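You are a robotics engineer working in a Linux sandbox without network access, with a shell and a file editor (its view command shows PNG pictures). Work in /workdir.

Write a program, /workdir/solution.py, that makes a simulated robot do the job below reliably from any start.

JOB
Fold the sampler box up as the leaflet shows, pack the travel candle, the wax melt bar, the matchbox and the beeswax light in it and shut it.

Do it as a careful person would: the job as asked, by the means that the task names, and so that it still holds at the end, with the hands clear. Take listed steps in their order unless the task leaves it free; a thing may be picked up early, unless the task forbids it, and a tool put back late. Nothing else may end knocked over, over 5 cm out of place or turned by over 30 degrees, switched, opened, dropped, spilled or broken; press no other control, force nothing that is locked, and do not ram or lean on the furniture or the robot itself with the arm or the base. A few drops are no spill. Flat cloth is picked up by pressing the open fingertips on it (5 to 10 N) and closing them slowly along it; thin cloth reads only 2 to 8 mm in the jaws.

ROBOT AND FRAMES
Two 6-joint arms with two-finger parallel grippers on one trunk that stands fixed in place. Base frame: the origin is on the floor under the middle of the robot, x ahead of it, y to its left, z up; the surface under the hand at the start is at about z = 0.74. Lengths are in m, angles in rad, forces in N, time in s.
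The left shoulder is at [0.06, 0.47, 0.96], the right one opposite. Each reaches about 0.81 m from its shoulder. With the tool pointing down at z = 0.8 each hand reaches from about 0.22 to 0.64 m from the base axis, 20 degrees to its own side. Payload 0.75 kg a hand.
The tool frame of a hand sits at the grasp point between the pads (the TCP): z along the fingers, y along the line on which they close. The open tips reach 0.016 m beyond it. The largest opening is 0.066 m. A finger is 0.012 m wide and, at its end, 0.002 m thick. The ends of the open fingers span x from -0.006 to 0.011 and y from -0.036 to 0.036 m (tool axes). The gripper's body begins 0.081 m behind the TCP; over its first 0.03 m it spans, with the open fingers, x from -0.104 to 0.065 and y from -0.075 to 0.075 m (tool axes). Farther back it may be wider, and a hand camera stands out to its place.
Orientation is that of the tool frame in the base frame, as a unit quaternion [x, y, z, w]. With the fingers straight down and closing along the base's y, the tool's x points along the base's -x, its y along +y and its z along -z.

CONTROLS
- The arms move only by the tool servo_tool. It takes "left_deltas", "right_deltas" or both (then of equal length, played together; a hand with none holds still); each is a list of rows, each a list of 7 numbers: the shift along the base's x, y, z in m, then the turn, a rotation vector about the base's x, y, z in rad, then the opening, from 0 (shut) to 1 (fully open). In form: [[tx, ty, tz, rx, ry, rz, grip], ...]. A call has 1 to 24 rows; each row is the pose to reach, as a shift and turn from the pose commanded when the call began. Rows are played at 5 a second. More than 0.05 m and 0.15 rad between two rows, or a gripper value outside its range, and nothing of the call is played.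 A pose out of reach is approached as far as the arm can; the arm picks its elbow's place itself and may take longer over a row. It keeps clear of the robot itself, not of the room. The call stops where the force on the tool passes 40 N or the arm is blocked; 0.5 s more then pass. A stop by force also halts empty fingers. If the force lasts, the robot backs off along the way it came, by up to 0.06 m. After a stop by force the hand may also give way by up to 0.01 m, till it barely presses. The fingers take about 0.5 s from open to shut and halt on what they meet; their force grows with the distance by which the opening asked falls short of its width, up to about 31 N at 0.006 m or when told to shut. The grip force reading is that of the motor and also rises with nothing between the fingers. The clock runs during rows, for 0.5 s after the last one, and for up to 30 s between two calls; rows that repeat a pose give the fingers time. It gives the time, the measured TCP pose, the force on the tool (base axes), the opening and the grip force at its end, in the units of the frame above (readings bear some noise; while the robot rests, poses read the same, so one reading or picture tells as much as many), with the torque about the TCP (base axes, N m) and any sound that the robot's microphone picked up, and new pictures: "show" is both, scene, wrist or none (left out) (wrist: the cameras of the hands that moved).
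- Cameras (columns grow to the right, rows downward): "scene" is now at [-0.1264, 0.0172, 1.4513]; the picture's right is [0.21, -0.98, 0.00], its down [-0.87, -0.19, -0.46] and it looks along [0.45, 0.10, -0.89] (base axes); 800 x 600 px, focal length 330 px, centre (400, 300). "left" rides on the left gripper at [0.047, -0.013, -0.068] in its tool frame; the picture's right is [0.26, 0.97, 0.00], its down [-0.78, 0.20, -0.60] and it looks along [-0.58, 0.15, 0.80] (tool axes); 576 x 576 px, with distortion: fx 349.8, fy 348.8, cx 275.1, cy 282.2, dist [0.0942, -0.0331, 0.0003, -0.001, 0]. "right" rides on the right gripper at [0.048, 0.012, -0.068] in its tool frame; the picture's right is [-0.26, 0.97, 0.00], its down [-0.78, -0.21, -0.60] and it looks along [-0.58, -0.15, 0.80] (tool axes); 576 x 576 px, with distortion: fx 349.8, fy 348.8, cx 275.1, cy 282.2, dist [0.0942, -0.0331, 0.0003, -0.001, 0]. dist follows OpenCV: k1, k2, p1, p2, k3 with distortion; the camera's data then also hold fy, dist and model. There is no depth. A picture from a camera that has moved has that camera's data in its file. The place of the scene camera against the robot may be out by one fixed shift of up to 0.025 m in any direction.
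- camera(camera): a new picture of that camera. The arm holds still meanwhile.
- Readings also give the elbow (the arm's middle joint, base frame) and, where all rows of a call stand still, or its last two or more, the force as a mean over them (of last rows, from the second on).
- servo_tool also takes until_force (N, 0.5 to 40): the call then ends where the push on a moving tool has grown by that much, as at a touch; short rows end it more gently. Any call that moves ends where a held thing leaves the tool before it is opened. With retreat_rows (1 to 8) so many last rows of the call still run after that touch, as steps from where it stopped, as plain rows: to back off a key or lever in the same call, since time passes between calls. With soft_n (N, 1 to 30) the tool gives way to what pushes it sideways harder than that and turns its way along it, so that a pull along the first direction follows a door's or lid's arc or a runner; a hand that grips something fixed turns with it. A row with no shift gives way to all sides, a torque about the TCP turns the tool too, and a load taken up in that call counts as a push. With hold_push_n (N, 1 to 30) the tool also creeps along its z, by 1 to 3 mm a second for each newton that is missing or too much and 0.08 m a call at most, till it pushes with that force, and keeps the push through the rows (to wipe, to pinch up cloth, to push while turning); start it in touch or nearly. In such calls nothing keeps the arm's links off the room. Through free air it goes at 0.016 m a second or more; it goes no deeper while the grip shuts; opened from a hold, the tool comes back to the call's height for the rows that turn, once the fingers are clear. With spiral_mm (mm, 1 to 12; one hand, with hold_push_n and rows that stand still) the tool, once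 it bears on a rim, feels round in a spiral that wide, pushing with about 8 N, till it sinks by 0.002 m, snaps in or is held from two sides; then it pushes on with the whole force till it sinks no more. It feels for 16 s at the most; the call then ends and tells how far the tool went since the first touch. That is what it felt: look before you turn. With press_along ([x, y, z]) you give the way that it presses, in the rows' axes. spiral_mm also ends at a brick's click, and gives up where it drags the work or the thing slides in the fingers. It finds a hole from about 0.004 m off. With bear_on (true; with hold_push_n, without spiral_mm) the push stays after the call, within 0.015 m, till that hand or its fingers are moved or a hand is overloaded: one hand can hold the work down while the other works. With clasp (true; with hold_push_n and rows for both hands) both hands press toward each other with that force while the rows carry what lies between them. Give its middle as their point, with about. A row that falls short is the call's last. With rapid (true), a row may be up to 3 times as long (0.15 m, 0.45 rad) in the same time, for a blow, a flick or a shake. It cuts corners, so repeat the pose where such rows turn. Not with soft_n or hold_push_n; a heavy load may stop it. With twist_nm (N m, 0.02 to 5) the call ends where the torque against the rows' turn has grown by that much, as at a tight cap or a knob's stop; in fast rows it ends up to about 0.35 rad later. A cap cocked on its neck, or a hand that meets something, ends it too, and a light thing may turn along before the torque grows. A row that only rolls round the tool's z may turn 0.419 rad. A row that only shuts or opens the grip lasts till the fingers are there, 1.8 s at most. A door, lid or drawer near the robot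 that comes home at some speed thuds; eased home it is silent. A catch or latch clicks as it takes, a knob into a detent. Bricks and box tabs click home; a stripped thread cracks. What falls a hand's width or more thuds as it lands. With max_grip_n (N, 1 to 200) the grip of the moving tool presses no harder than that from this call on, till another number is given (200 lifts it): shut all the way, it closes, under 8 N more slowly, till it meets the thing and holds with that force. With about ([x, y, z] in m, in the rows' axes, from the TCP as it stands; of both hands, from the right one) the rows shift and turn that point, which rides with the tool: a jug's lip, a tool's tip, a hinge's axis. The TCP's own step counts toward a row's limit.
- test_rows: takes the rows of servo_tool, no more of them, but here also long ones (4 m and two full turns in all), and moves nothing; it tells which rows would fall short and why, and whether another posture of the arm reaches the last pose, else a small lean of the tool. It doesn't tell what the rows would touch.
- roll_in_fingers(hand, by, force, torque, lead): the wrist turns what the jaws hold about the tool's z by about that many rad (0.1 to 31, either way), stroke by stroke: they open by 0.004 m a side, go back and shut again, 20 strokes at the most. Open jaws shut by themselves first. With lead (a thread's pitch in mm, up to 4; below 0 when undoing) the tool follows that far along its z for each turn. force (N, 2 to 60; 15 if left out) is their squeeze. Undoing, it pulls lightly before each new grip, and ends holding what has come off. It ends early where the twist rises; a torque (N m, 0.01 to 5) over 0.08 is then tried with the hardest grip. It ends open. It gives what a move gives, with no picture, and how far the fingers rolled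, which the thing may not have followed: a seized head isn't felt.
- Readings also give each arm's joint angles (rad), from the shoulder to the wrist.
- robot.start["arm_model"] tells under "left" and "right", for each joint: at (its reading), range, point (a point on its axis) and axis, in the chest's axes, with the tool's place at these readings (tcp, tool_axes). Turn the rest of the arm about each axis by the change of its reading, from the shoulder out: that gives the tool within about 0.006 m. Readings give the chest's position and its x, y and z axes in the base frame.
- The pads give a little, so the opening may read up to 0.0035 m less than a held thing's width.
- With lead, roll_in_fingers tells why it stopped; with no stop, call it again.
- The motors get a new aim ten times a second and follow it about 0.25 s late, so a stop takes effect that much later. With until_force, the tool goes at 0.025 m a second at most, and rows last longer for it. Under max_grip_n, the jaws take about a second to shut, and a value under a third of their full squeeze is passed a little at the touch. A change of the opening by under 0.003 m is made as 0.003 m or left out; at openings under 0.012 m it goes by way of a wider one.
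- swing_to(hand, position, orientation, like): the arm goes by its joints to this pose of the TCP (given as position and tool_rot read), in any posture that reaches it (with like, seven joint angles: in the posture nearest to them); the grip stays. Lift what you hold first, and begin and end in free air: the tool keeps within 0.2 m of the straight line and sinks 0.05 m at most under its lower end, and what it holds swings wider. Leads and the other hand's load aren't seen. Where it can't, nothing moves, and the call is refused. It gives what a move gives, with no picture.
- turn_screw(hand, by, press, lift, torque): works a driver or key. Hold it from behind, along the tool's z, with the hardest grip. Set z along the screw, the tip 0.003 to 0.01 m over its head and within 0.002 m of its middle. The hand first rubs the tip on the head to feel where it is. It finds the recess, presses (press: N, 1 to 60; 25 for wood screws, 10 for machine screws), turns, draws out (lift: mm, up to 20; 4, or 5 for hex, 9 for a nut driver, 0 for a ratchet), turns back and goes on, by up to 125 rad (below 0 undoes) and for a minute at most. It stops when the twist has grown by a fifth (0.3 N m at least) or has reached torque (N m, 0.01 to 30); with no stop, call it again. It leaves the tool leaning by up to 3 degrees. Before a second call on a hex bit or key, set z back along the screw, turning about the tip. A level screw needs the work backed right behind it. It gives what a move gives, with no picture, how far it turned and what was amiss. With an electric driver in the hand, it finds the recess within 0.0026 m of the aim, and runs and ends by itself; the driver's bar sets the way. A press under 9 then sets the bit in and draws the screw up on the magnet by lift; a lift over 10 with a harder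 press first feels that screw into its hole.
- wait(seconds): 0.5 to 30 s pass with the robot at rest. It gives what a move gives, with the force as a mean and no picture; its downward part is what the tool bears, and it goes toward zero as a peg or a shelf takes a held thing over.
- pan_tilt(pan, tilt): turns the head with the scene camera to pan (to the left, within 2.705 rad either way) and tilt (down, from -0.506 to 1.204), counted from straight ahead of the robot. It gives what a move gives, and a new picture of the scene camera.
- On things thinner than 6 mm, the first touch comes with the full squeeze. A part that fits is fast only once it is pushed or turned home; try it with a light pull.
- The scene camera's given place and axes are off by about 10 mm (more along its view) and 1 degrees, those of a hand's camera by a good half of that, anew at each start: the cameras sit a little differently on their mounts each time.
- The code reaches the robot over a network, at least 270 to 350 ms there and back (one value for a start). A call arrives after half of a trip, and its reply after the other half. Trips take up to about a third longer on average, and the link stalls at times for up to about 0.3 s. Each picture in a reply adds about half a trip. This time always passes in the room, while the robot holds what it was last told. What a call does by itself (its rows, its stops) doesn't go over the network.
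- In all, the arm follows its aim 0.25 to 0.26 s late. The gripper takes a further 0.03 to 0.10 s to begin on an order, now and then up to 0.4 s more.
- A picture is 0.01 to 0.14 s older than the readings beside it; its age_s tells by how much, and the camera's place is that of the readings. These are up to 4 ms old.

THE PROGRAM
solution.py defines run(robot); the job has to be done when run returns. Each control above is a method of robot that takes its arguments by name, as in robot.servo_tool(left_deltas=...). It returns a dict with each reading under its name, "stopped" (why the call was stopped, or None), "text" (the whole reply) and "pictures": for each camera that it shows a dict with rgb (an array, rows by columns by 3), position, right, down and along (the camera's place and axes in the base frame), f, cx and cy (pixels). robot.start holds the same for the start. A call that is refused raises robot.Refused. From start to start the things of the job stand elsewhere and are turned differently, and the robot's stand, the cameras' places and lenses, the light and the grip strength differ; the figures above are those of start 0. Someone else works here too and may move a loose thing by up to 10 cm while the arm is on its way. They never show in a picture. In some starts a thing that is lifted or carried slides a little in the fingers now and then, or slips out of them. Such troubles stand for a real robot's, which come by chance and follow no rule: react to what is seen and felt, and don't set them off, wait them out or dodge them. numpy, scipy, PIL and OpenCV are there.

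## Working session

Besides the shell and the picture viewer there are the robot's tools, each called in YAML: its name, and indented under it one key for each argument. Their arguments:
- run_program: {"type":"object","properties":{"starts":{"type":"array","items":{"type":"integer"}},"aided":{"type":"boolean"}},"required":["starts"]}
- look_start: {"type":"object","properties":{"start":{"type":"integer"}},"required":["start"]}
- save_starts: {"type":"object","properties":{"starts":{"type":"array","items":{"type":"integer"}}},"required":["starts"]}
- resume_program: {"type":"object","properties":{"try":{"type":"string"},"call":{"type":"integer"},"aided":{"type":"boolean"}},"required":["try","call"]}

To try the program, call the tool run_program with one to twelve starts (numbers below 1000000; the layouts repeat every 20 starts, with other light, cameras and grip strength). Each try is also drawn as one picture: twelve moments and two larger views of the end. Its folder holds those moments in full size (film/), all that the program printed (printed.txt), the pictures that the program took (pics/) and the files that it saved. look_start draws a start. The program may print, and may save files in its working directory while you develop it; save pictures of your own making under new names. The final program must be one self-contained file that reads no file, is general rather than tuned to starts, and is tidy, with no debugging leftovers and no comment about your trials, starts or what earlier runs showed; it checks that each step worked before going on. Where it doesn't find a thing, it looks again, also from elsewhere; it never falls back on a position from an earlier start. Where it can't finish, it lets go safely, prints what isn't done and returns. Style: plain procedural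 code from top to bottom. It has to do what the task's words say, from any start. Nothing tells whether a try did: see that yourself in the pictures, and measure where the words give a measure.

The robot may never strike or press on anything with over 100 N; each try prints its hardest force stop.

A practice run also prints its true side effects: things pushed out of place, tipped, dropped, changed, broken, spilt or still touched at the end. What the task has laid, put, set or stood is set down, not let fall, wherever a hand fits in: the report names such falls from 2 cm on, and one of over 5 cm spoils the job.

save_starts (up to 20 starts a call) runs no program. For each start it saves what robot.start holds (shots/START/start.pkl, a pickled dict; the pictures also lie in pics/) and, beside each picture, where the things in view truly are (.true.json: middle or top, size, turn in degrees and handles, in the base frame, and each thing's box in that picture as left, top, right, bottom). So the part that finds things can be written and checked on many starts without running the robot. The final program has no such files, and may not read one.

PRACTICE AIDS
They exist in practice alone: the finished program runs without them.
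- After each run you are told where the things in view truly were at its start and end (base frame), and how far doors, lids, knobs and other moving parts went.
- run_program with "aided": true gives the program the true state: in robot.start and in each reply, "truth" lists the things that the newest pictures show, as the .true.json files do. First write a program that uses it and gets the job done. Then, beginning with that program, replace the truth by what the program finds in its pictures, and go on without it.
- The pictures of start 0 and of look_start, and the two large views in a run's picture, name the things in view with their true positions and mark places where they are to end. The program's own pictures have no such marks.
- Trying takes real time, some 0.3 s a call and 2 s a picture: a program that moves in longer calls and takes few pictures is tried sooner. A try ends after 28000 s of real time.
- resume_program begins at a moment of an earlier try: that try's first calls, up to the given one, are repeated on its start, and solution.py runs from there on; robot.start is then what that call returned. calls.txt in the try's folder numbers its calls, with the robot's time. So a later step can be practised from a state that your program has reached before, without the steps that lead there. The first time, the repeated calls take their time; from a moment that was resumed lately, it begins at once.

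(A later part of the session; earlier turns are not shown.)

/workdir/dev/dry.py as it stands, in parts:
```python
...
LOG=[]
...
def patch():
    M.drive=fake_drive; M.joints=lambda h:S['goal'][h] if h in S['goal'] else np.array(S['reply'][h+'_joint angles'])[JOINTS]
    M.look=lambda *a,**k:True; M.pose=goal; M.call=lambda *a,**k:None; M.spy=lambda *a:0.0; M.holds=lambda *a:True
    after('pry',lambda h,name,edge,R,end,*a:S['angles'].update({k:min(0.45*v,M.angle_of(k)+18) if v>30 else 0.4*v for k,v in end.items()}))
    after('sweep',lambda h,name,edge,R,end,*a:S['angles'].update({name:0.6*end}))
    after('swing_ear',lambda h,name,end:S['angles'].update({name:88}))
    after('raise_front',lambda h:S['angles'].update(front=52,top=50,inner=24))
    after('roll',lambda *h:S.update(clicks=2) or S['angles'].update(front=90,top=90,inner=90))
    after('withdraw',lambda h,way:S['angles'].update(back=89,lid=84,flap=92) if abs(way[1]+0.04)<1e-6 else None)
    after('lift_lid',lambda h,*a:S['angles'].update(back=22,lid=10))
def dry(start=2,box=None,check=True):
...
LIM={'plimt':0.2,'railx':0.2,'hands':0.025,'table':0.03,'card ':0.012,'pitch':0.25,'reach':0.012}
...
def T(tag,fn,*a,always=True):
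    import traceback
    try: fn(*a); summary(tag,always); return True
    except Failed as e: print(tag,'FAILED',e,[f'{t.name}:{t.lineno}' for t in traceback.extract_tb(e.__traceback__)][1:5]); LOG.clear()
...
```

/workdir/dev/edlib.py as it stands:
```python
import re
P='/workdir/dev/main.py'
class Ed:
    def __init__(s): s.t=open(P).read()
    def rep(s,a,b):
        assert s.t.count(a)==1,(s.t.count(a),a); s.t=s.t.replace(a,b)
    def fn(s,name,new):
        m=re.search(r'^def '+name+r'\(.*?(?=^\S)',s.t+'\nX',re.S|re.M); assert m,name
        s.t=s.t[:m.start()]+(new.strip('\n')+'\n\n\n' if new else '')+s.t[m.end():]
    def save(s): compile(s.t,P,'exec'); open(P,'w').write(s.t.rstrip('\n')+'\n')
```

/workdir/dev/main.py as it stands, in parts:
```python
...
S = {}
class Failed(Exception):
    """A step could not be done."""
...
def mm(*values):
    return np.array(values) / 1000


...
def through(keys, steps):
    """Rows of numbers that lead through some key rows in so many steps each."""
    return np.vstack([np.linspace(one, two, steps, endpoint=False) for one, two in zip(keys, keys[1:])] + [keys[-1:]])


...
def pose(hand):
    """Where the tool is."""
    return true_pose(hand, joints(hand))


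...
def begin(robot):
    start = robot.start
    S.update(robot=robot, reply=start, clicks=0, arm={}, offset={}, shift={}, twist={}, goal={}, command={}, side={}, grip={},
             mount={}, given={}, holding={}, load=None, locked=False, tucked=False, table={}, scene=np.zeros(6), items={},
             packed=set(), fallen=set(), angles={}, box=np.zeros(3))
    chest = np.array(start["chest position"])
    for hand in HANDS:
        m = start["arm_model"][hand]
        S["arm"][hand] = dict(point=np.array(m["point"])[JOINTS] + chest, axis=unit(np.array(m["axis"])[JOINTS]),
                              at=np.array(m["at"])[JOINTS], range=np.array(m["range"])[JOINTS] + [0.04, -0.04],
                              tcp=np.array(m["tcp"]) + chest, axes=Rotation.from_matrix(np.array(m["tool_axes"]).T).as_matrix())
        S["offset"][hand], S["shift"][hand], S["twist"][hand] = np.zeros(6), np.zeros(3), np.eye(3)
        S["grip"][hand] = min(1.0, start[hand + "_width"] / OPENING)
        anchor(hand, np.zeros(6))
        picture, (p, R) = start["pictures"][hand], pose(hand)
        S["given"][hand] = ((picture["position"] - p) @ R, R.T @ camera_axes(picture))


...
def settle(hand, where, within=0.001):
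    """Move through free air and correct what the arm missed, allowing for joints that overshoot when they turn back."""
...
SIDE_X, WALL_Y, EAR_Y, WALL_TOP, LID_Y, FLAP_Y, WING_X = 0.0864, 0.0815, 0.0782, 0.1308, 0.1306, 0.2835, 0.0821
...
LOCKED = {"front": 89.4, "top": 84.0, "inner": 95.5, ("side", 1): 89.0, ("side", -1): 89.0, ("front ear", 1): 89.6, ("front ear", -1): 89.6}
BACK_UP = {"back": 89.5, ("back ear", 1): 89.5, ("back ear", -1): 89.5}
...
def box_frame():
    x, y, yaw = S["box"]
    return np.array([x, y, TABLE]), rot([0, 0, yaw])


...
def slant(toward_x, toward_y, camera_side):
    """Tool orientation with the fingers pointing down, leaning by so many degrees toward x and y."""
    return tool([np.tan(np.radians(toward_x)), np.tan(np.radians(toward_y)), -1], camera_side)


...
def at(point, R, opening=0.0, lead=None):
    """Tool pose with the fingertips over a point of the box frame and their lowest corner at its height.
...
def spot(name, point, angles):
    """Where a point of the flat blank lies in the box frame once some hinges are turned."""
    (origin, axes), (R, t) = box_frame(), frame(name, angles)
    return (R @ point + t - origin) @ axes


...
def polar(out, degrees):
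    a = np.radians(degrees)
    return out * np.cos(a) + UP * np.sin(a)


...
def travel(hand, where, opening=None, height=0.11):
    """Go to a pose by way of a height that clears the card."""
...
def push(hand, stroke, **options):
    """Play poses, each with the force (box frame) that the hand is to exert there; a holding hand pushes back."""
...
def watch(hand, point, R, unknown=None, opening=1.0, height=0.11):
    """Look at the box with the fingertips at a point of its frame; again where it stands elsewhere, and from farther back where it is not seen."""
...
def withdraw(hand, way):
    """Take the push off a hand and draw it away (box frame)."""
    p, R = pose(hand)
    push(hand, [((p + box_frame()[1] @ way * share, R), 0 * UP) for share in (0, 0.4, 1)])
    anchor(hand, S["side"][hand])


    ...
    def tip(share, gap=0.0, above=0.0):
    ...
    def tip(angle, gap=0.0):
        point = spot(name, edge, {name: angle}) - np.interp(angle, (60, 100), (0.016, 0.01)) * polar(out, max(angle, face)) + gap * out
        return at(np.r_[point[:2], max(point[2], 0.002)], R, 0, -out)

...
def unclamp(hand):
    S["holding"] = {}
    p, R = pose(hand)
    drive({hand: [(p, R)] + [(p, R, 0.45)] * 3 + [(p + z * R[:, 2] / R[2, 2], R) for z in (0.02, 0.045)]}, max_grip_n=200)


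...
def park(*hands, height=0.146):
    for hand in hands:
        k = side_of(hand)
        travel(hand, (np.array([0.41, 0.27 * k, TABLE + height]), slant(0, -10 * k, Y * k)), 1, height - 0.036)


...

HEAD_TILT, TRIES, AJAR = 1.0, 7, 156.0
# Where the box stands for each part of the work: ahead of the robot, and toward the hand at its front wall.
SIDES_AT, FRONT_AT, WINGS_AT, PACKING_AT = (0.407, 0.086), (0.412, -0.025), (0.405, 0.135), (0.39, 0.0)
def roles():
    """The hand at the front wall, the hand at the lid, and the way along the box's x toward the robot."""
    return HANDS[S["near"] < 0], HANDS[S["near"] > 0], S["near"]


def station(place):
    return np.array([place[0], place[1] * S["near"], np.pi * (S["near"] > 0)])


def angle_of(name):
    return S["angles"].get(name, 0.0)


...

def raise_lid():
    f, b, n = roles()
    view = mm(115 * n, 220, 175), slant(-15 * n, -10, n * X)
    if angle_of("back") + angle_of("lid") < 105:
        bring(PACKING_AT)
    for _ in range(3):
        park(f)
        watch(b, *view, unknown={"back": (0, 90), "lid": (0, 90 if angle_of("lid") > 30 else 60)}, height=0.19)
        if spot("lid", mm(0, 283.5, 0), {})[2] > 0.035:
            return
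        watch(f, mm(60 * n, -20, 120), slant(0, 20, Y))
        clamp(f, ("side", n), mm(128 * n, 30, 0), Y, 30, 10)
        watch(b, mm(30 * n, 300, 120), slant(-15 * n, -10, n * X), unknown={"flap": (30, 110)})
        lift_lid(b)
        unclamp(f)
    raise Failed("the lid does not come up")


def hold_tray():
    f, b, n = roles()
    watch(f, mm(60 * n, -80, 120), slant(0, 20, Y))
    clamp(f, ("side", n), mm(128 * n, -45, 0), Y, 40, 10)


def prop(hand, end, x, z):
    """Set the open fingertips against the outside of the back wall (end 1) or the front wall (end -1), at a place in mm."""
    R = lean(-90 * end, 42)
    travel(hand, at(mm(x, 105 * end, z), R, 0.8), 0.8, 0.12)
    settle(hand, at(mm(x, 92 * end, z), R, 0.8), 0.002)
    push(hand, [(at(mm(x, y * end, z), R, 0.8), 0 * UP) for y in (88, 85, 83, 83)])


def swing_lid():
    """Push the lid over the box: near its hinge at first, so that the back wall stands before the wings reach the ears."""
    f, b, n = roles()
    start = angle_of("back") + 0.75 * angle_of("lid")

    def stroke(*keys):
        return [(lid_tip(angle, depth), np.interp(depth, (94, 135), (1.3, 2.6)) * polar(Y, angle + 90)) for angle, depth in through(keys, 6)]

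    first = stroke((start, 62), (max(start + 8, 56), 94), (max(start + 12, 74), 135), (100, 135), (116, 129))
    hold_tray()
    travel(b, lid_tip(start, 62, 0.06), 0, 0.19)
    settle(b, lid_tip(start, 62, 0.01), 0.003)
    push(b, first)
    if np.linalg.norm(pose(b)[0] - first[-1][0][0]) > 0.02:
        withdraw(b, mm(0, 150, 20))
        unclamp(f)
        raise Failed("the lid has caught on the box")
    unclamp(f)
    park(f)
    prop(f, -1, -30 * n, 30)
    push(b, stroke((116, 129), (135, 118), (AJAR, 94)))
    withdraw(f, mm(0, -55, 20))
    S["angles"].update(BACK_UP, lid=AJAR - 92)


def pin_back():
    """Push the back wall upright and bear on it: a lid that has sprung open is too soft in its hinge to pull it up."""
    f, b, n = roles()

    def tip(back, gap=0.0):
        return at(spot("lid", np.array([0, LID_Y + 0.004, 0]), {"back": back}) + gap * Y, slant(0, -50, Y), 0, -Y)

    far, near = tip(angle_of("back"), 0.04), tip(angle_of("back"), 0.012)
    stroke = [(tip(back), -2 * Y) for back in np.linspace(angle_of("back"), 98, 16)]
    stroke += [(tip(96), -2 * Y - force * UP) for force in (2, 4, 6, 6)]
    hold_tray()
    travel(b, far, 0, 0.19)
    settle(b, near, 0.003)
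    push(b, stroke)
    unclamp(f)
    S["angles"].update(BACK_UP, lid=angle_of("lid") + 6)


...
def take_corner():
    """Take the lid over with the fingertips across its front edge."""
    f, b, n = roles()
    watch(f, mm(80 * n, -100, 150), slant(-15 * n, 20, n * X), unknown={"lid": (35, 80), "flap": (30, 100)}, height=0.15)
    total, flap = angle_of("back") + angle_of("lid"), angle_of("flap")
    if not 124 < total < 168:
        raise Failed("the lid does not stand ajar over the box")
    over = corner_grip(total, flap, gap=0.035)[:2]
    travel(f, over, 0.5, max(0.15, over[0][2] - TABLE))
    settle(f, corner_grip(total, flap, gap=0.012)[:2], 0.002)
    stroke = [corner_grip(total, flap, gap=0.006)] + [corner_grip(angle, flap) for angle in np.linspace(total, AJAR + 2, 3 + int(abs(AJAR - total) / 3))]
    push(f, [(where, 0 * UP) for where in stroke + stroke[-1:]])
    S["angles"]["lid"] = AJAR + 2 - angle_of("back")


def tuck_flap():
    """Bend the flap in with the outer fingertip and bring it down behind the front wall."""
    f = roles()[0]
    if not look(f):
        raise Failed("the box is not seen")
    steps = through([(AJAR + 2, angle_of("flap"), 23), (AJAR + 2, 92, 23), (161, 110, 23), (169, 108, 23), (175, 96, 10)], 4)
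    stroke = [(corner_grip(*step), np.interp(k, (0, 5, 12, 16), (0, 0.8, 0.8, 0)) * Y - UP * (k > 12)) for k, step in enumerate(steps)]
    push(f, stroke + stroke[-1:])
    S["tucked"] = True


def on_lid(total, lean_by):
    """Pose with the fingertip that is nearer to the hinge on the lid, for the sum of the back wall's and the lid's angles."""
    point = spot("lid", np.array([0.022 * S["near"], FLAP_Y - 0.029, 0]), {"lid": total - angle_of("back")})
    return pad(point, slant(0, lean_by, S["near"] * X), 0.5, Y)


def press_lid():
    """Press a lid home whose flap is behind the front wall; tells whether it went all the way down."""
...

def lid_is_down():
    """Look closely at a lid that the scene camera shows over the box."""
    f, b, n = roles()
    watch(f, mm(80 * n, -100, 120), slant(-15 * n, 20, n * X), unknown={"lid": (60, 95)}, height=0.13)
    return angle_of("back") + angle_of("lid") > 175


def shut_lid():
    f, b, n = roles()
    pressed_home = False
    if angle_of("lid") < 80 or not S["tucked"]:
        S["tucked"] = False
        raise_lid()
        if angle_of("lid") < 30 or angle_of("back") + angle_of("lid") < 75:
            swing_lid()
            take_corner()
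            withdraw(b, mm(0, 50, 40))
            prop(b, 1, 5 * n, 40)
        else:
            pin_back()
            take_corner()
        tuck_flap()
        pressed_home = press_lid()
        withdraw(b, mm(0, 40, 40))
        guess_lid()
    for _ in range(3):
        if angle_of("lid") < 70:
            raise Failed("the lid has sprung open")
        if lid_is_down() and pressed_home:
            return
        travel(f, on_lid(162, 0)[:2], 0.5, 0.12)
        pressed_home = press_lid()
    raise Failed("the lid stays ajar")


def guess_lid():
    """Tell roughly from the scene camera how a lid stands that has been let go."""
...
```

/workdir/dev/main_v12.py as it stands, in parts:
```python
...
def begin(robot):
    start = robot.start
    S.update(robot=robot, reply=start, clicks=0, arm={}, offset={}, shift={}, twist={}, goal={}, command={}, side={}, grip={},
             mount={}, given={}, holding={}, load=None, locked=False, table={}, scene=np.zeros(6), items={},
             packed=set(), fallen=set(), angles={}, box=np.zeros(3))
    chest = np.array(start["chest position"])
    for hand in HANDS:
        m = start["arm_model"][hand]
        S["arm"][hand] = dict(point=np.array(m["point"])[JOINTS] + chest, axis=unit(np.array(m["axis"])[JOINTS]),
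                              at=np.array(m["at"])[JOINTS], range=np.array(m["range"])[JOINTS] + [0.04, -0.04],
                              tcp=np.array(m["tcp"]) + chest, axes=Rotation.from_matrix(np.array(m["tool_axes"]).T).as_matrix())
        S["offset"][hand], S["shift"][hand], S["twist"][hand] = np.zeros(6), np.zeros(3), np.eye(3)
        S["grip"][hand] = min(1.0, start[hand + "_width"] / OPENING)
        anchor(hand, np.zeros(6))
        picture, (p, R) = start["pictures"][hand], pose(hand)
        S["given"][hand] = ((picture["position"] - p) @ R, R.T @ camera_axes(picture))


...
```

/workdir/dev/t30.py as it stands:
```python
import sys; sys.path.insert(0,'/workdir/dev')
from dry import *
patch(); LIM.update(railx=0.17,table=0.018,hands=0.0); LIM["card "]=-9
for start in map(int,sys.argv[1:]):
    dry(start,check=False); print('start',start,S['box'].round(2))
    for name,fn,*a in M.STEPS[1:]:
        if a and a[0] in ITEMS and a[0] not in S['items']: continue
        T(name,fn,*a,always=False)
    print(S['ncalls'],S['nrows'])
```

```bash
cd /workdir/dev; cat > e12.py <<'EOF'
from edlib import *
e=Ed()
e.fn('lid_tip','''
def lid_tip(y, z):
    """Pose of the shut fingers that come from behind the lid, with their tips at a place in mm."""
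    return at(mm(-36 * S["near"], y, z), slant(0, -55, Y), 0, -Y)
''')
e.fn('swing_lid','''
def swing_lid():
    """Push the lid over the box: at its hinge first, so that the back wall stands before the wings reach the ears."""
    f, b, n = roles()
    total = angle_of("back") + angle_of("lid")
    y, z = (1000 * spot("lid", np.array([0, FLAP_Y, 0]), {}) - 62 * polar(Y, max(total, 55)))[1:]

    def stroke(*keys):
        """Each key holds the tips' y and z, the angle of the card that they push, and their force."""
        return [(lid_tip(*place), force * polar(Y, angle + 90)) for *place, angle, force in through(keys, 6)]

    first = stroke((y, z, total, 1.3), (143, 90, 56, 1.3), (132, 84, 60, 1.1), (125, 38, 45, 0.6), (112, 40, 50, 1.5),
                   (98, 47, 70, 2.4), (80, 50, 100, 3), (75, 60, 116, 2.6))
    hold_tray()
    travel(b, lid_tip(y + 60, z), 0, 0.19)
    settle(b, lid_tip(y + 10, z), 0.003)
    push(b, first)
    if (pose(b)[0] - first[-1][0][0]) @ box_frame()[1][:, 1] > 0.015:
        withdraw(b, mm(0, 190, 10))
        unclamp(f)
        raise Failed("a wing of the lid has caught on the box")
    unclamp(f)
    park(f)
    prop(f, -1, -30 * n, 30)
    push(b, stroke((75, 60, 116, 2.6), (60, 71, 135, 2.2), (28, 74, AJAR, 1.6)))
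    withdraw(f, mm(0, -55, 20))
    S["angles"].update(BACK_UP, lid=AJAR - 94)
''')
e.rep('''    far, near = tip(angle_of("back"), 0.04), tip(angle_of("back"), 0.012)
    stroke = [(tip(back), -2 * Y) for back in np.linspace(angle_of("back"), 98, 16)]
''','''    start, overhang = max(angle_of("back"), 18), 0.153 * max(polar(Y, angle_of("back") + angle_of("lid"))[1], 0)
    far, near = tip(start, 0.04 + overhang), tip(start, 0.012)
    stroke = [(tip(back), -2 * Y) for back in np.linspace(start, 98, 16)]
''')
e.rep('angle_of("back") + angle_of("lid") < 75','angle_of("back") + angle_of("lid") < 54')
e.save()
EOF
python e12.py
cat > t77.py <<'EOF'
exec(open('/workdir/dev/t64.py').read().split('for st in (2,1):')[0])
LIM.update({'card ':-1})
for st in (2,1):
  for back,lid in ((17,15),(10,4),(24,2),(52,10),(15,42),(26,40),(50,48),(85,80)):
    f,b,n=dry(st); S["box"]=station(PACKING_AT)+[0.008,0.008*(-1)**back,0.03]; S['locked']=True
    S['angles'].update(LOCKED); S['angles'].update({('back ear',1):88,('back ear',-1):88,('wing',1):90,('wing',-1):90,'flap':58,'back':back,'lid':lid})
    park(f,b); LOG.clear(); T(f'{st} {back} {lid}',M.shut_lid)
EOF
python t77.py 2>&1 | cut -c1-230; sed -n '/^def prop(/,/^def corner_grip/p' main.py
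```

```text
2 17 15 | hands=45(rail/d405 4/5 push:1006)
2 10 4 | hands=45(rail/d405 4/5 push:1006) table r=1(cam 2/3 settle:1780)
2 24 2 | hands=45(rail/d405 4/5 push:1006)
2 52 10 | hands=45(rail/d405 4/5 push:1006)
2 15 42 | hands=47(rail/d405 3/12 push:1831)
2 26 40 | hands=42(rail/d405 1/2 settle:1829)
2 50 48 | 
2 85 80 FAILED the lid does not stand ajar over the box ['shut_lid:1883', 'take_corner:1826']
1 17 15 | hands=45(d405/rail 4/5 push:1006)
1 10 4 | hands=45(d405/rail 4/5 push:1006) table l=1(cam 2/3 settle:1780)
1 24 2 | hands=45(d405/rail 4/5 push:1006)
1 52 10 | hands=45(d405/rail 4/5 push:1006)
1 15 42 | hands=47(d405/rail 3/12 push:1831)
1 26 40 | hands=42(d405/rail 1/2 settle:1829)
1 50 48 | 
1 85 80 FAILED the lid does not stand ajar over the box ['shut_lid:1883', 'take_corner:1826']
def prop(hand, end, x, z):
    """Set the open fingertips against the outside of the back wall (end 1) or the front wall (end -1), at a place in mm."""
    R = lean(-90 * end, 42)
    travel(hand, at(mm(x, 105 * end, z), R, 0.8), 0.8, 0.12)
    settle(hand, at(mm(x, 92 * end, z), R, 0.8), 0.002)
    push(hand, [(at(mm(x, y * end, z), R, 0.8), 0 * UP) for y in (88, 85, 83, 83)])


def swing_lid():
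    """Push the lid over the box: at its hinge first, so that the back wall stands before the wings reach the ears."""
    f, b, n = roles()
    total = angle_of("back") + angle_of("lid")
    y, z = (1000 * spot("lid", np.array([0, FLAP_Y, 0]), {}) - 62 * polar(Y, max(total, 55)))[1:]

    def stroke(*keys):
        """Each key holds the tips' y and z, the angle of the card that they push, and their force."""
        return [(lid_tip(*place), force * polar(Y, angle + 90)) for *place, angle, force in through(keys, 6)]

    first = stroke((y, z, total, 1.3), (143, 90, 56, 1.3), (132, 84, 60, 1.1), (125, 38, 45, 0.6), (112, 40, 50, 1.5),
                   (98, 47, 70, 2.4), (80, 50, 100, 3), (75, 60, 116, 2.6))
    hold_tray()
    travel(b, lid_tip(y + 60, z), 0, 0.19)
    settle(b, lid_tip(y + 10, z), 0.003)
    push(b, first)
    if (pose(b)[0] - first[-1][0][0]) @ box_frame()[1][:, 1] > 0.015:
        withdraw(b, mm(0, 190, 10))
        unclamp(f)
        raise Failed("a wing of the lid has caught on the box")
    unclamp(f)
    park(f)
    prop(f, -1, -30 * n, 30)
    push(b, stroke((75, 60, 116, 2.6), (60, 71, 135, 2.2), (28, 74, AJAR, 1.6)))
    withdraw(f, mm(0, -55, 20))
    S["angles"].update(BACK_UP, lid=AJAR - 94)


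def pin_back():
    """Push the back wall upright and bear on it: a lid that has sprung open is too soft in its hinge to pull it up."""
    f, b, n = roles()

    def tip(back, gap=0.0):
        return at(spot("lid", np.array([0, LID_Y + 0.004, 0]), {"back": back}) + gap * Y, slant(0, -50, Y), 0, -Y)

    start, overhang = max(angle_of("back"), 18), 0.153 * max(polar(Y, angle_of("back") + angle_of("lid"))[1], 0)
    far, near = tip(start, 0.04 + overhang), tip(start, 0.012)
    stroke = [(tip(back), -2 * Y) for back in np.linspace(start, 98, 16)]
    stroke += [(tip(96), -2 * Y - force * UP) for force in (2, 4, 6, 6)]
    hold_tray()
    travel(b, far, 0, 0.19)
    settle(b, near, 0.003)
    push(b, stroke)
    unclamp(f)
    S["angles"].update(BACK_UP, lid=angle_of("lid") + 6)


def corner_grip(total, flap, reach=23.0, gap=0.0):
```

```bash
cd /workdir/dev; cat > e13.py <<'EOF'
from edlib import *
e=Ed()
e.rep('locked=False, tucked=False, table={}','locked=False, table={}')
e.rep('''    S["tucked"] = True
''','')
e.rep('''    total = angle_of("back") + angle_of("lid")
    y, z = (1000 * spot("lid", np.array([0, FLAP_Y, 0]), {}) - 62 * polar(Y, max(total, 55)))[1:]
''','''    end, way = 1000 * spot("lid", np.array([0, FLAP_Y, 0]), {}), polar(Y, max(lid_total(), 55))
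    y, z = (end - min(62, (end[2] - 22) / way[2]) * way)[1:]
''')
e.rep('stroke((y, z, total, 1.3)','stroke((y, z, lid_total(), 1.3)')
e.rep('''def raise_lid():
''','''def lid_total():
    """The sum of the back wall's and the lid's angles: 180 when the box is shut."""
    return angle_of("back") + angle_of("lid")


def raise_lid():
''')
e.rep('''    if angle_of("back") + angle_of("lid") < 105:''','''    if lid_total() < 105:''')
e.rep('''{})[2] > 0.035:''','''{})[2] > 0.045:''')
e.rep('''polar(Y, angle_of("back") + angle_of("lid"))[1]''','''polar(Y, lid_total())[1]''')
e.rep('''    total, flap = angle_of("back") + angle_of("lid"), angle_of("flap")''','''    total, flap = lid_total(), angle_of("flap")''')
e.fn('lid_is_down','''
def check_lid():
    """Look closely at a lid that the scene camera shows over the box; gives its angle."""
    f, b, n = roles()
    if angle_of("lid") > 70:
        watch(f, mm(80 * n, -100, 120), slant(-15 * n, 20, n * X), unknown={"lid": (60, 95)}, height=0.13)
    return lid_total()


def bring_lid_over():
    """End with the lid's front edge in one hand's fingertips and the other hand behind the box."""
    f, b, n = roles()
    raise_lid()
    if lid_total() > 130:
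        prop(b, 1, 5 * n, 40)
        take_corner()
    elif angle_of("lid") > 30 and lid_total() > 54:
        pin_back()
        take_corner()
    else:
        swing_lid()
        take_corner()
        withdraw(b, mm(0, 50, 40))
        prop(b, 1, 5 * n, 40)
''')
e.fn('shut_lid','''
def shut_lid():
    f, b, n = roles()
    pressed_home = False
    if check_lid() < TUCKED:
        bring_lid_over()
        tuck_flap()
        pressed_home = press_lid()
        withdraw(b, mm(0, 40, 40))
        guess_lid()
    for _ in range(3):
        if check_lid() < TUCKED:
            raise Failed("the lid has sprung open")
        if lid_total() > 175 and pressed_home:
            return
        travel(f, on_lid(162, 0)[:2], 0.5, 0.12)
        pressed_home = press_lid()
    raise Failed("the lid stays ajar")
''')
e.rep('HEAD_TILT, TRIES, AJAR = 1.0, 7, 156.0\n','''HEAD_TILT, TRIES = 1.0, 7
# The lid's angles at which its flap is bent in, and from which on the flap reaches behind the front wall.
AJAR, TUCKED = 156.0, 165.0
''')
e.save()
EOF
python e13.py; sed -i 's/^after(.withdraw.*//' /dev/null
sed -i "s/abs(way\[1\]+0.04)<1e-6 else None)/abs(way[1]+0.04)<1e-6 else None); after('tuck_flap',lambda:S['angles'].update(back=90,lid=90,flap=88)); M.guess_lid=lambda:None/" dry.py
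sed -i 's/(85,80)/(77,60),(90,90)/' t77.py
python t77.py 2>&1 | cut -c1-230; timeout 200 python t30.py 9 2>&1 | tail -22 | cut -c1-200; diff main_v12.py main.py
```

```text
2 17 15 | hands=45(rail/d405 4/5 push:1006)
2 10 4 | hands=46(rail/d405 4/5 push:1006) table r=28(cam 2/3 settle:1787)
2 24 2 | hands=46(rail/d405 4/5 push:1006)
2 52 10 | hands=46(rail/d405 4/5 push:1006)
2 15 42 | hands=47(rail/d405 3/12 push:1838)
2 26 40 | hands=42(rail/d405 1/2 settle:1836)
2 50 48 | 
2 77 60 | hands=25(rail/d405 1/2 settle:1836)
2 90 90 | 
1 17 15 | hands=46(d405/rail 4/5 push:1006)
1 10 4 | hands=45(d405/rail 4/5 push:1006) table l=28(cam 2/3 settle:1787)
1 24 2 | hands=45(d405/rail 4/5 push:1006)
1 52 10 | hands=45(d405/rail 4/5 push:1006)
1 15 42 | hands=47(d405/rail 3/12 push:1838)
1 26 40 | hands=42(d405/rail 1/2 settle:1836)
1 50 48 | 
1 77 60 | hands=25(d405/rail 1/2 settle:1836)
1 90 90 | 
start 9 [0.46 0.08 2.9 ]
raising the sides | plimt l=7(j1 push:1039) plimt r=11(j1 push:986)
folding in the front ears | plimt l=0(j5 push:1081)
folding in the back ears | plimt r=0(j5 push:1081)
rolling the front wall | plimt l=10(j1 push:1165)
folding the lid's wings and flap | plimt l=10(j1 push:1046) plimt r=10(j1 push:1039)
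packing the wax melt bar | plimt r=9(j1 set_down:1408)
packing the matchbox | plimt r=4(j1 set_down:1408)
packing the travel candle | plimt r=8(j1 pick:1386)
packing the beeswax light | plimt l=7(j1 pick:1386)
shutting the lid | plimt r=3(j4 push:1242)
391 3094
54a55,59
> def through(keys, steps):
>     """Rows of numbers that lead through some key rows in so many steps each."""
>     return np.vstack([np.linspace(one, two, steps, endpoint=False) for one, two in zip(keys, keys[1:])] + [keys[-1:]])
> 
> 
1244,1248c1249,1251
< def lid_tip(angle, depth, gap=0.0):
<     """Pose of the shut fingers behind the lid and so many mm from its end, for the sum of the back wall's and the lid's angles."""
<     angles = {"back": min(angle, 89.0), "lid": max(angle - 89.0, 0.0)}
<     end = spot("lid", np.array([-0.036 * S["near"], FLAP_Y, 0]), angles)
<     return at(end - depth / 1000 * polar(Y, max(angle, 55.0)) + gap * Y, slant(0, -55, Y), 0, -Y)
---
> def lid_tip(y, z):
>     """Pose of the shut fingers that come from behind the lid, with their tips at a place in mm."""
>     return at(mm(-36 * S["near"], y, z), slant(0, -55, Y), 0, -Y)
1463c1466,1468
< HEAD_TILT, TRIES, AJAR = 1.0, 7, 156.0
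---
> HEAD_TILT, TRIES = 1.0, 7
> # The lid's angles at which its flap is bent in, and from which on the flap reaches behind the front wall.
> AJAR, TUCKED = 156.0, 165.0
1730a1736,1740
> def lid_total():
>     """The sum of the back wall's and the lid's angles: 180 when the box is shut."""
>     return angle_of("back") + angle_of("lid")
> 
> 
1734c1744
<     if angle_of("back") + angle_of("lid") < 105:
---
>     if lid_total() < 105:
1739c1749
<         if spot("lid", mm(0, 283.5, 0), {})[2] > 0.035:
---
>         if spot("lid", mm(0, 283.5, 0), {})[2] > 0.045:
1754a1765,1772
> def prop(hand, end, x, z):
>     """Set the open fingertips against the outside of the back wall (end 1) or the front wall (end -1), at a place in mm."""
>     R = lean(-90 * end, 42)
>     travel(hand, at(mm(x, 105 * end, z), R, 0.8), 0.8, 0.12)
>     settle(hand, at(mm(x, 92 * end, z), R, 0.8), 0.002)
>     push(hand, [(at(mm(x, y * end, z), R, 0.8), 0 * UP) for y in (88, 85, 83, 83)])
> 
> 
1756c1774
<     """Push the lid over the box till its wings are inside; one with a soft hinge is pushed low, so that it takes the back wall along."""
---
>     """Push the lid over the box: at its hinge first, so that the back wall stands before the wings reach the ears."""
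1758,1760c1776,1784
<     start, depth = angle_of("back") + 0.75 * angle_of("lid"), np.interp(angle_of("lid"), (5, 13), (62, 94))
<     first, second = [[(lid_tip(angle, np.interp(angle - start, (0, 24), (62, depth))), 1.3 * polar(Y, angle + 90)) for angle in np.linspace(*span)]
<                      for span in ((start, 128, 23), (128, AJAR, 8))]
---
>     end, way = 1000 * spot("lid", np.array([0, FLAP_Y, 0]), {}), polar(Y, max(lid_total(), 55))
>     y, z = (end - min(62, (end[2] - 22) / way[2]) * way)[1:]
> 
>     def stroke(*keys):
>         """Each key holds the tips' y and z, the angle of the card that they push, and their force."""
>         return [(lid_tip(*place), force * polar(Y, angle + 90)) for *place, angle, force in through(keys, 6)]
> 
>     first = stroke((y, z, lid_total(), 1.3), (143, 90, 56, 1.3), (132, 84, 60, 1.1), (125, 38, 45, 0.6), (112, 40, 50, 1.5),
>                    (98, 47, 70, 2.4), (80, 50, 100, 3), (75, 60, 116, 2.6))
1762,1763c1786,1787
<     travel(b, lid_tip(start, 62, 0.06), 0, 0.19)
<     settle(b, lid_tip(start, 62, 0.01), 0.003)
---
>     travel(b, lid_tip(y + 60, z), 0, 0.19)
>     settle(b, lid_tip(y + 10, z), 0.003)
1765,1766c1789,1790
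<     if np.linalg.norm(pose(b)[0] - first[-1][0][0]) > 0.013:
<         withdraw(b, mm(0, 150, 20))
---
>     if (pose(b)[0] - first[-1][0][0]) @ box_frame()[1][:, 1] > 0.015:
>         withdraw(b, mm(0, 190, 10))
1771,1772c1795,1798
<     push(b, second)
<     S["angles"].update(BACK_UP, lid=AJAR - 92)
---
>     prop(f, -1, -30 * n, 30)
>     push(b, stroke((75, 60, 116, 2.6), (60, 71, 135, 2.2), (28, 74, AJAR, 1.6)))
>     withdraw(f, mm(0, -55, 20))
>     S["angles"].update(BACK_UP, lid=AJAR - 94)
1782,1783c1808,1810
<     far, near = tip(angle_of("back"), 0.04), tip(angle_of("back"), 0.012)
<     stroke = [(tip(back), -2 * Y) for back in np.linspace(angle_of("back"), 98, 16)]
---
>     start, overhang = max(angle_of("back"), 18), 0.153 * max(polar(Y, lid_total())[1], 0)
>     far, near = tip(start, 0.04 + overhang), tip(start, 0.012)
>     stroke = [(tip(back), -2 * Y) for back in np.linspace(start, 98, 16)]
1803,1807c1830,1835
<     watch(f, mm(80 * n, -100, 150), slant(-15 * n, 20, n * X), unknown={"lid": (45, 80), "flap": (30, 100)}, height=0.15)
<     total, flap = angle_of("back") + angle_of("lid"), angle_of("flap")
<     if not 132 < total < 167:
<         raise Failed("the lid has not come over the box")
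<     travel(f, corner_grip(total, flap, gap=0.035)[:2], 0.5, 0.15)
---
>     watch(f, mm(80 * n, -100, 150), slant(-15 * n, 20, n * X), unknown={"lid": (35, 80), "flap": (30, 100)}, height=0.15)
>     total, flap = lid_total(), angle_of("flap")
>     if not 124 < total < 168:
>         raise Failed("the lid does not stand ajar over the box")
>     over = corner_grip(total, flap, gap=0.035)[:2]
>     travel(f, over, 0.5, max(0.15, over[0][2] - TABLE))
1814,1823d1841
< def back_box():
<     """Take the other hand off the lid and set its fingertips behind the box."""
<     f, b, n = roles()
<     R = lean(-90, 42)
<     withdraw(b, mm(0, 50, 40))
<     travel(b, at(mm(5 * n, 105, 40), R, 0.8), 0.8, 0.12)
<     settle(b, at(mm(5 * n, 92, 40), R, 0.8), 0.002)
<     push(b, [(at(mm(5 * n, y, 40), R, 0.8), 0 * UP) for y in (88, 85, 83, 83)])
< 
< 
1829,1831c1847,1849
<     keys = np.array([(AJAR + 2, angle_of("flap"), 23), (AJAR + 2, 92, 23), (161, 110, 23), (169, 108, 23), (175, 96, 10)])
<     steps = np.vstack([np.linspace(one, two, 4, endpoint=False) for one, two in zip(keys, keys[1:])] + [keys[-1:]] * 2)
<     push(f, [(corner_grip(*step), np.interp(k, (0, 5, 12, 16), (0, 0.8, 0.8, 0)) * Y - UP * (k > 12)) for k, step in enumerate(steps)])
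---
>     steps = through([(AJAR + 2, angle_of("flap"), 23), (AJAR + 2, 92, 23), (161, 110, 23), (169, 108, 23), (175, 96, 10)], 4)
>     stroke = [(corner_grip(*step), np.interp(k, (0, 5, 12, 16), (0, 0.8, 0.8, 0)) * Y - UP * (k > 12)) for k, step in enumerate(steps)]
>     push(f, stroke + stroke[-1:])
1851,1852c1869,1878
< def lid_is_down():
<     """Look closely at a lid that the scene camera shows over the box."""
---
> def check_lid():
>     """Look closely at a lid that the scene camera shows over the box; gives its angle."""
>     f, b, n = roles()
>     if angle_of("lid") > 70:
>         watch(f, mm(80 * n, -100, 120), slant(-15 * n, 20, n * X), unknown={"lid": (60, 95)}, height=0.13)
>     return lid_total()
> 
> 
> def bring_lid_over():
>     """End with the lid's front edge in one hand's fingertips and the other hand behind the box."""
1854,1855c1880,1891
<     watch(f, mm(80 * n, -100, 120), slant(-15 * n, 20, n * X), unknown={"lid": (60, 95)}, height=0.13)
<     return angle_of("back") + angle_of("lid") > 175
---
>     raise_lid()
>     if lid_total() > 130:
>         prop(b, 1, 5 * n, 40)
>         take_corner()
>     elif angle_of("lid") > 30 and lid_total() > 54:
>         pin_back()
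>         take_corner()
>     else:
>         swing_lid()
>         take_corner()
>         withdraw(b, mm(0, 50, 40))
>         prop(b, 1, 5 * n, 40)
1861,1869c1897,1898
<     if angle_of("lid") < 80:
<         raise_lid()
<         if angle_of("lid") < 30:
<             swing_lid()
<             take_corner()
<             back_box()
<         else:
<             pin_back()
<             take_corner()
---
>     if check_lid() < TUCKED:
>         bring_lid_over()
1875c1904
<         if angle_of("lid") < 70:
---
>         if check_lid() < TUCKED:
1877c1906
<         if lid_is_down() and pressed_home:
---
>         if lid_total() > 175 and pressed_home:
sed: couldn't edit /dev/null: not a regular file
```

```bash
cd /workdir/dev; cp main.py main_v13.py; cp main.py ../solution.py; python -c "import ast;ast.parse(open('/workdir/solution.py').read())"; grep -n 'back_box\|lid_is_down\|tucked' ../solution.py
```

```text
(no output)
```

run_program:
  starts: [73,74,81,82,83,84,85,86,87,88,89,90]

```text
start 73: the program ran to its end; ended at 2041 s after 859 calls; force stops 6, the hardest at 52 N; side effects: none; picture: runs/130_start73/film.png
truly, at the start (base frame, m): sampler box middle [0.41, 0.082, 0.741], turned -174.0 degrees; travel candle middle [0.6, -0.377, 0.75], turned 5.0 degrees; sampler box inside top [0.411, 0.08, 0.743], turned -174.0 degrees; wax melt bar middle [0.374, -0.331, 0.749], turned 126.0 degrees; matchbox middle [0.548, -0.293, 0.748], turned -149.0 degrees; beeswax light middle [0.403, 0.361, 0.749], turned -131.0 degrees; sampler box right lid wing middle [0.33, -0.137, 0.741], turned to 0.0 degrees (shut 90.0, open 0.0); sampler box lid flap middle [0.44, -0.22, 0.741], turned to 0.0 degrees (shut 90.0, open 0.0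); sampler box lid middle [0.431, -0.124, 0.741], turned to 0.0 degrees (shut 90.0, open 0.0); sampler box right side middle [0.3, 0.071, 0.741], turned to -0.0 degrees (shut 90.0, open 0.0); sampler box right back ear middle [0.31, -0.034, 0.741], turned to 0.0 degrees (shut 90.0, open 0.0); sampler box back wall middle [0.421, -0.024, 0.741], turned to -0.0 degrees (shut 90.0, open 0.0); sampler box left lid wing middle [0.531, -0.118, 0.741], turned to 0.0 degrees (shut 90.0, open 0.0); sampler box right front ear middle [0.289, 0.178, 0.741], turned to -0.0 degrees (shut 90.0, open 0.0); sampler box front wall middle [0.4, 0.188, 0.741], turned to -0.0 degrees (shut 90.0, open 0.0); sampler box wall top middle [0.397, 0.216, 0.741], turned to -0.0 degrees (shut 90.0, open 0.0)
truly, at the end (base frame, m): sampler box middle [0.383, 0.021, 0.741], turned -176.0 degrees; travel candle middle [0.353, -0.026, 0.753], turned -3.0 degrees; sampler box inside top [0.384, 0.019, 0.743], turned -176.0 degrees; wax melt bar middle [0.425, -0.03, 0.752], turned -178.0 degrees; matchbox middle [0.353, 0.04, 0.751], turned -174.0 degrees; beeswax light middle [0.423, 0.034, 0.752], turned -87.0 degrees; sampler box lid flap middle [0.394, -0.122, 0.939], turned to 59.1 degrees (shut 90.0, open 0.0); fan vane middle [0.462, 0.655, 0.764], turned 0.0 degrees; sampler box lid middle [0.393, -0.115, 0.851], turned to 27.0 degrees (shut 90.0, open 0.0); sampler box right lid wing middle [0.311, -0.103, 0.859], turned to 92.7 degrees (shut 90.0, open 0.0); fan vane middle [0.462, 0.71, 0.764], turned 0.0 degrees; sampler box left lid wing middle [0.473, -0.091, 0.859], turned to 91.9 degrees (shut 90.0, open 0.0); sampler box wall top middle [0.378, 0.099, 0.791], turned to 87.2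 degrees (shut 90.0, open 0.0); sampler box front wall middle [0.377, 0.103, 0.766], turned to 89.4 degrees (shut 90.0, open 0.0); sampler box right front ear middle [0.32, 0.095, 0.766], turned to 89.6 degrees (shut 90.0, open 0.0); sampler box inner wall middle [0.378, 0.096, 0.767], turned to 92.0 degrees (shut 90.0, open 0.0)
truly, parts that move: sampler box right lid wing turns from 90 (shut) to 0 (open) degrees: 0 at the start, 0 to 160.2 on the way, 92.7 at the end; sampler box lid flap turns from 90 (shut) to 0 (open) degrees: 0 at the start, 0 to 109.6 on the way, 59.1 at the end; sampler box lid turns from 90 (shut) to 0 (open) degrees: 0 at the start, -0.4 to 47.4 on the way, 27 at the end; sampler box right side turns from 90 (shut) to 0 (open) degrees: -0 at the start, -0 to 144.7 on the way, 89 at the end; sampler box right back ear turns from 90 (shut) to 0 (open) degrees: 0 at the start, -23.3 to 138.5 on the way, 89 at the end; sampler box back wall turns from 90 (shut) to 0 (open) degrees: -0 at the start, -1.4 to 90.5 on the way, 67.5 at the end; sampler box left lid wing turns from 90 (shut) to 0 (open) degrees: 0 at the start, 0 to 159.2 on the way, 91.9 at the end; sampler box right front ear turns from 90 (shut) to 0 (open) degrees: -0 at the start, -23.4 to 144.4 on the way, 89.6 at the end
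shut lid: the box has moved
shut lid: the move was stopped: stopped in row 3 (left hand): the force on the tool passed its limit at 42 N (the readings are from after the stop); the commanded pose is now the measured one
shut lid: the move was stopped: stopped in row 2 (left hand): the force on the tool passed its limit at 49 N (the readings are from after the stop); the commanded pose is now the measured one
shut lid: the move was stopped: stopped in row 2 (left hand): the force on the tool passed its limit at 43 N (the readings are from after the stop); the commanded pose is now the measured one
shut lid: the move was stopped: stopped in row 2 (left hand): the force on the tool passed its limit at 52 N (the readings are from after the stop); the commanded pose is now the measured one
shut lid: the move was stopped: stopped in row 2 (left hand): the force on the tool passed its limit at 40 N (the readings are from after the stop); the commanded pose is now the measured one
shut lid: the move was stopped: stopped in row 2 (left hand): the force on the tool passed its limit at 43 N (the readings are from after the stop); the commanded pose is now the measured one
Not done: shutting the lid

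start 74: the program ran to its end; ended at 2302 s after 898 calls; force stops 3, the hardest at 44 N; side effects: none; picture: runs/130_start74/film.png
truly, at the start (base frame, m): sampler box middle [0.428, -0.007, 0.741], turned -17.0 degrees; travel candle middle [0.369, -0.447, 0.75], turned 72.0 degrees; sampler box inside top [0.428, -0.005, 0.743], turned -17.0 degrees; wax melt bar middle [0.52, -0.425, 0.749], turned 72.0 degrees; matchbox middle [0.331, -0.356, 0.748], turned 74.0 degrees; beeswax light middle [0.45, 0.383, 0.749], turned 65.0 degrees; sampler box left side middle [0.321, 0.025, 0.741], turned to 0.0 degrees (shut 90.0, open 0.0); sampler box left back ear middle [0.352, 0.126, 0.741], turned to 0.0 degrees (shut 90.0, open 0.0); sampler box left front ear middle [0.291, -0.078, 0.741], turned to -0.0 degrees (shut 90.0, open 0.0); sampler box back wall middle [0.458, 0.095, 0.741], turned to -0.0 degrees (shut 90.0, open 0.0); sampler box front wall middle [0.397, -0.108, 0.741], turned to -0.0 degrees (shut 90.0, open 0.0); sampler box wall top middle [0.389, -0.135, 0.741], turned to -0.0 degrees (shut 90.0, open 0.0); sampler box inner wall middle [0.382, -0.161, 0.741], turned to 0.0 degrees (shut 90.0, open 0.0); sampler box right side middle [0.534, -0.038, 0.741], turned to 0.0 degrees (shut 90.0, open 0.0); sampler box left lid wing middle [0.391, 0.224, 0.741], turned to 0.0 degrees (shut 90.0, open 0.0); sampler box right back ear middle [0.564, 0.063, 0.741], turned to 0.0 degrees (shut 90.0, open 0.0)
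truly, at the end (base frame, m): sampler box middle [0.378, -0.118, 0.741], turned -8.0 degrees; travel candle middle [0.332, -0.105, 0.753], turned 68.0 degrees; sampler box inside top [0.379, -0.116, 0.743], turned -8.0 degrees; wax melt bar middle [0.396, -0.121, 0.752], turned -8.0 degrees; matchbox middle [0.343, -0.056, 0.751], turned -9.0 degrees; beeswax light middle [0.413, -0.067, 0.752], turned 88.0 degrees; sampler box wall top middle [0.368, -0.196, 0.79], turned to 93.2 degrees (shut 90.0, open 0.0); fan vane middle [0.412, 0.655, 0.764], turned 0.0 degrees; sampler box front wall middle [0.367, -0.199, 0.766], turned to 89.4 degrees (shut 90.0, open 0.0); sampler box inner wall middle [0.368, -0.192, 0.766], turned to 85.9 degrees (shut 90.0, open 0.0); sampler box lid flap middle [0.41, 0.107, 0.895], turned to 62.9 degrees (shut 90.0, open 0.0); fan vane middle [0.412, 0.71, 0.764], turned 0.0 degrees; fan vane middle [0.577, 0.655, 0.764], turned 0.0 degrees; fan vane middle [0.412, 0.765, 0.764], turned 0.0 degrees; sampler box left side middle [0.293, -0.106, 0.766], turned to 89.6 degrees (shut 90.0, open 0.0); sampler box right side middle [0.464, -0.13, 0.766], turned to 89.6 degrees (shut 90.0, open 0.0)
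truly, parts that move: sampler box left side turns from 90 (shut) to 0 (open) degrees: 0 at the start, 0 to 146 on the way, 89.6 at the end; sampler box left back ear turns from 90 (shut) to 0 (open) degrees: 0 at the start, -26.9 to 140 on the way, 88 at the end; sampler box left front ear turns from 90 (shut) to 0 (open) degrees: -0 at the start, -27 to 142 on the way, 89.6 at the end; sampler box back wall turns from 90 (shut) to 0 (open) degrees: -0 at the start, -1.4 to 90.6 on the way, 66.6 at the end; sampler box front wall turns from 90 (shut) to 0 (open) degrees: -0 at the start, -0.7 to 90.8 on the way, 89.4 at the end; sampler box wall top turns from 90 (shut) to 0 (open) degrees: -0 at the start, -0.4 to 98.8 on the way, 93.2 at the end; sampler box inner wall turns from 90 (shut) to 0 (open) degrees: 0 at the start, -0.2 to 108.7 on the way, 85.9 at the end; sampler box right side turns from 90 (shut) to 0 (open) degrees: 0 at the start, 0 to 151.7 on the way, 89.6 at the end
pack: the move was stopped: stopped in row 6 (right hand): the held thing left the tool; the commanded pose is now the measured one
shut lid: the box is not seen
shut lid: the box is not seen
shut lid: the move was stopped: stopped in row 2 (right hand): the force on the tool passed its limit at 44 N (the readings are from after the stop); the commanded pose is now the measured one
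shut lid: the move was stopped: stopped in row 2 (right hand): the force on the tool passed its limit at 40 N (the readings are from after the stop); the commanded pose is now the measured one
shut lid: the box is not seen
shut lid: the move was stopped: stopped in row 2 (right hand): the force on the tool passed its limit at 44 N (the readings are from after the stop); the commanded pose is now the measured one
shut lid: the box is not seen
Not done: shutting the lid

start 81: the program ran to its end; ended at 2166 s after 886 calls; force stops 4, the hardest at 44 N; side effects: none; picture: runs/130_start81/film.png
truly, at the start (base frame, m): sampler box middle [0.482, -0.072, 0.741], turned 29.0 degrees; travel candle middle [0.351, -0.288, 0.75], turned -129.0 degrees; sampler box inside top [0.481, -0.07, 0.743], turned 29.0 degrees; wax melt bar middle [0.398, -0.398, 0.749], turned 7.0 degrees; matchbox middle [0.568, -0.365, 0.748], turned 47.0 degrees; beeswax light middle [0.467, 0.344, 0.749], turned 11.0 degrees; sampler box left front ear middle [0.438, -0.22, 0.741], turned to -0.0 degrees (shut 90.0, open 0.0); sampler box inner wall middle [0.561, -0.213, 0.741], turned to 0.0 degrees (shut 90.0, open 0.0); sampler box lid middle [0.38, 0.109, 0.741], turned to 0.0 degrees (shut 90.0, open 0.0); sampler box left lid wing middle [0.291, 0.062, 0.741], turned to 0.0 degrees (shut 90.0, open 0.0); sampler box wall top middle [0.548, -0.189, 0.741], turned to -0.0 degrees (shut 90.0, open 0.0); sampler box back wall middle [0.43, 0.021, 0.741], turned to -0.0 degrees (shut 90.0, open 0.0); sampler box left back ear middle [0.333, -0.034, 0.741], turned to 0.0 degrees (shut 90.0, open 0.0); sampler box front wall middle [0.534, -0.164, 0.741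], turned to -0.0 degrees (shut 90.0, open 0.0); sampler box lid flap middle [0.333, 0.193, 0.741], turned to 0.0 degrees (shut 90.0, open 0.0); sampler box left side middle [0.385, -0.127, 0.741], turned to 0.0 degrees (shut 90.0, open 0.0)
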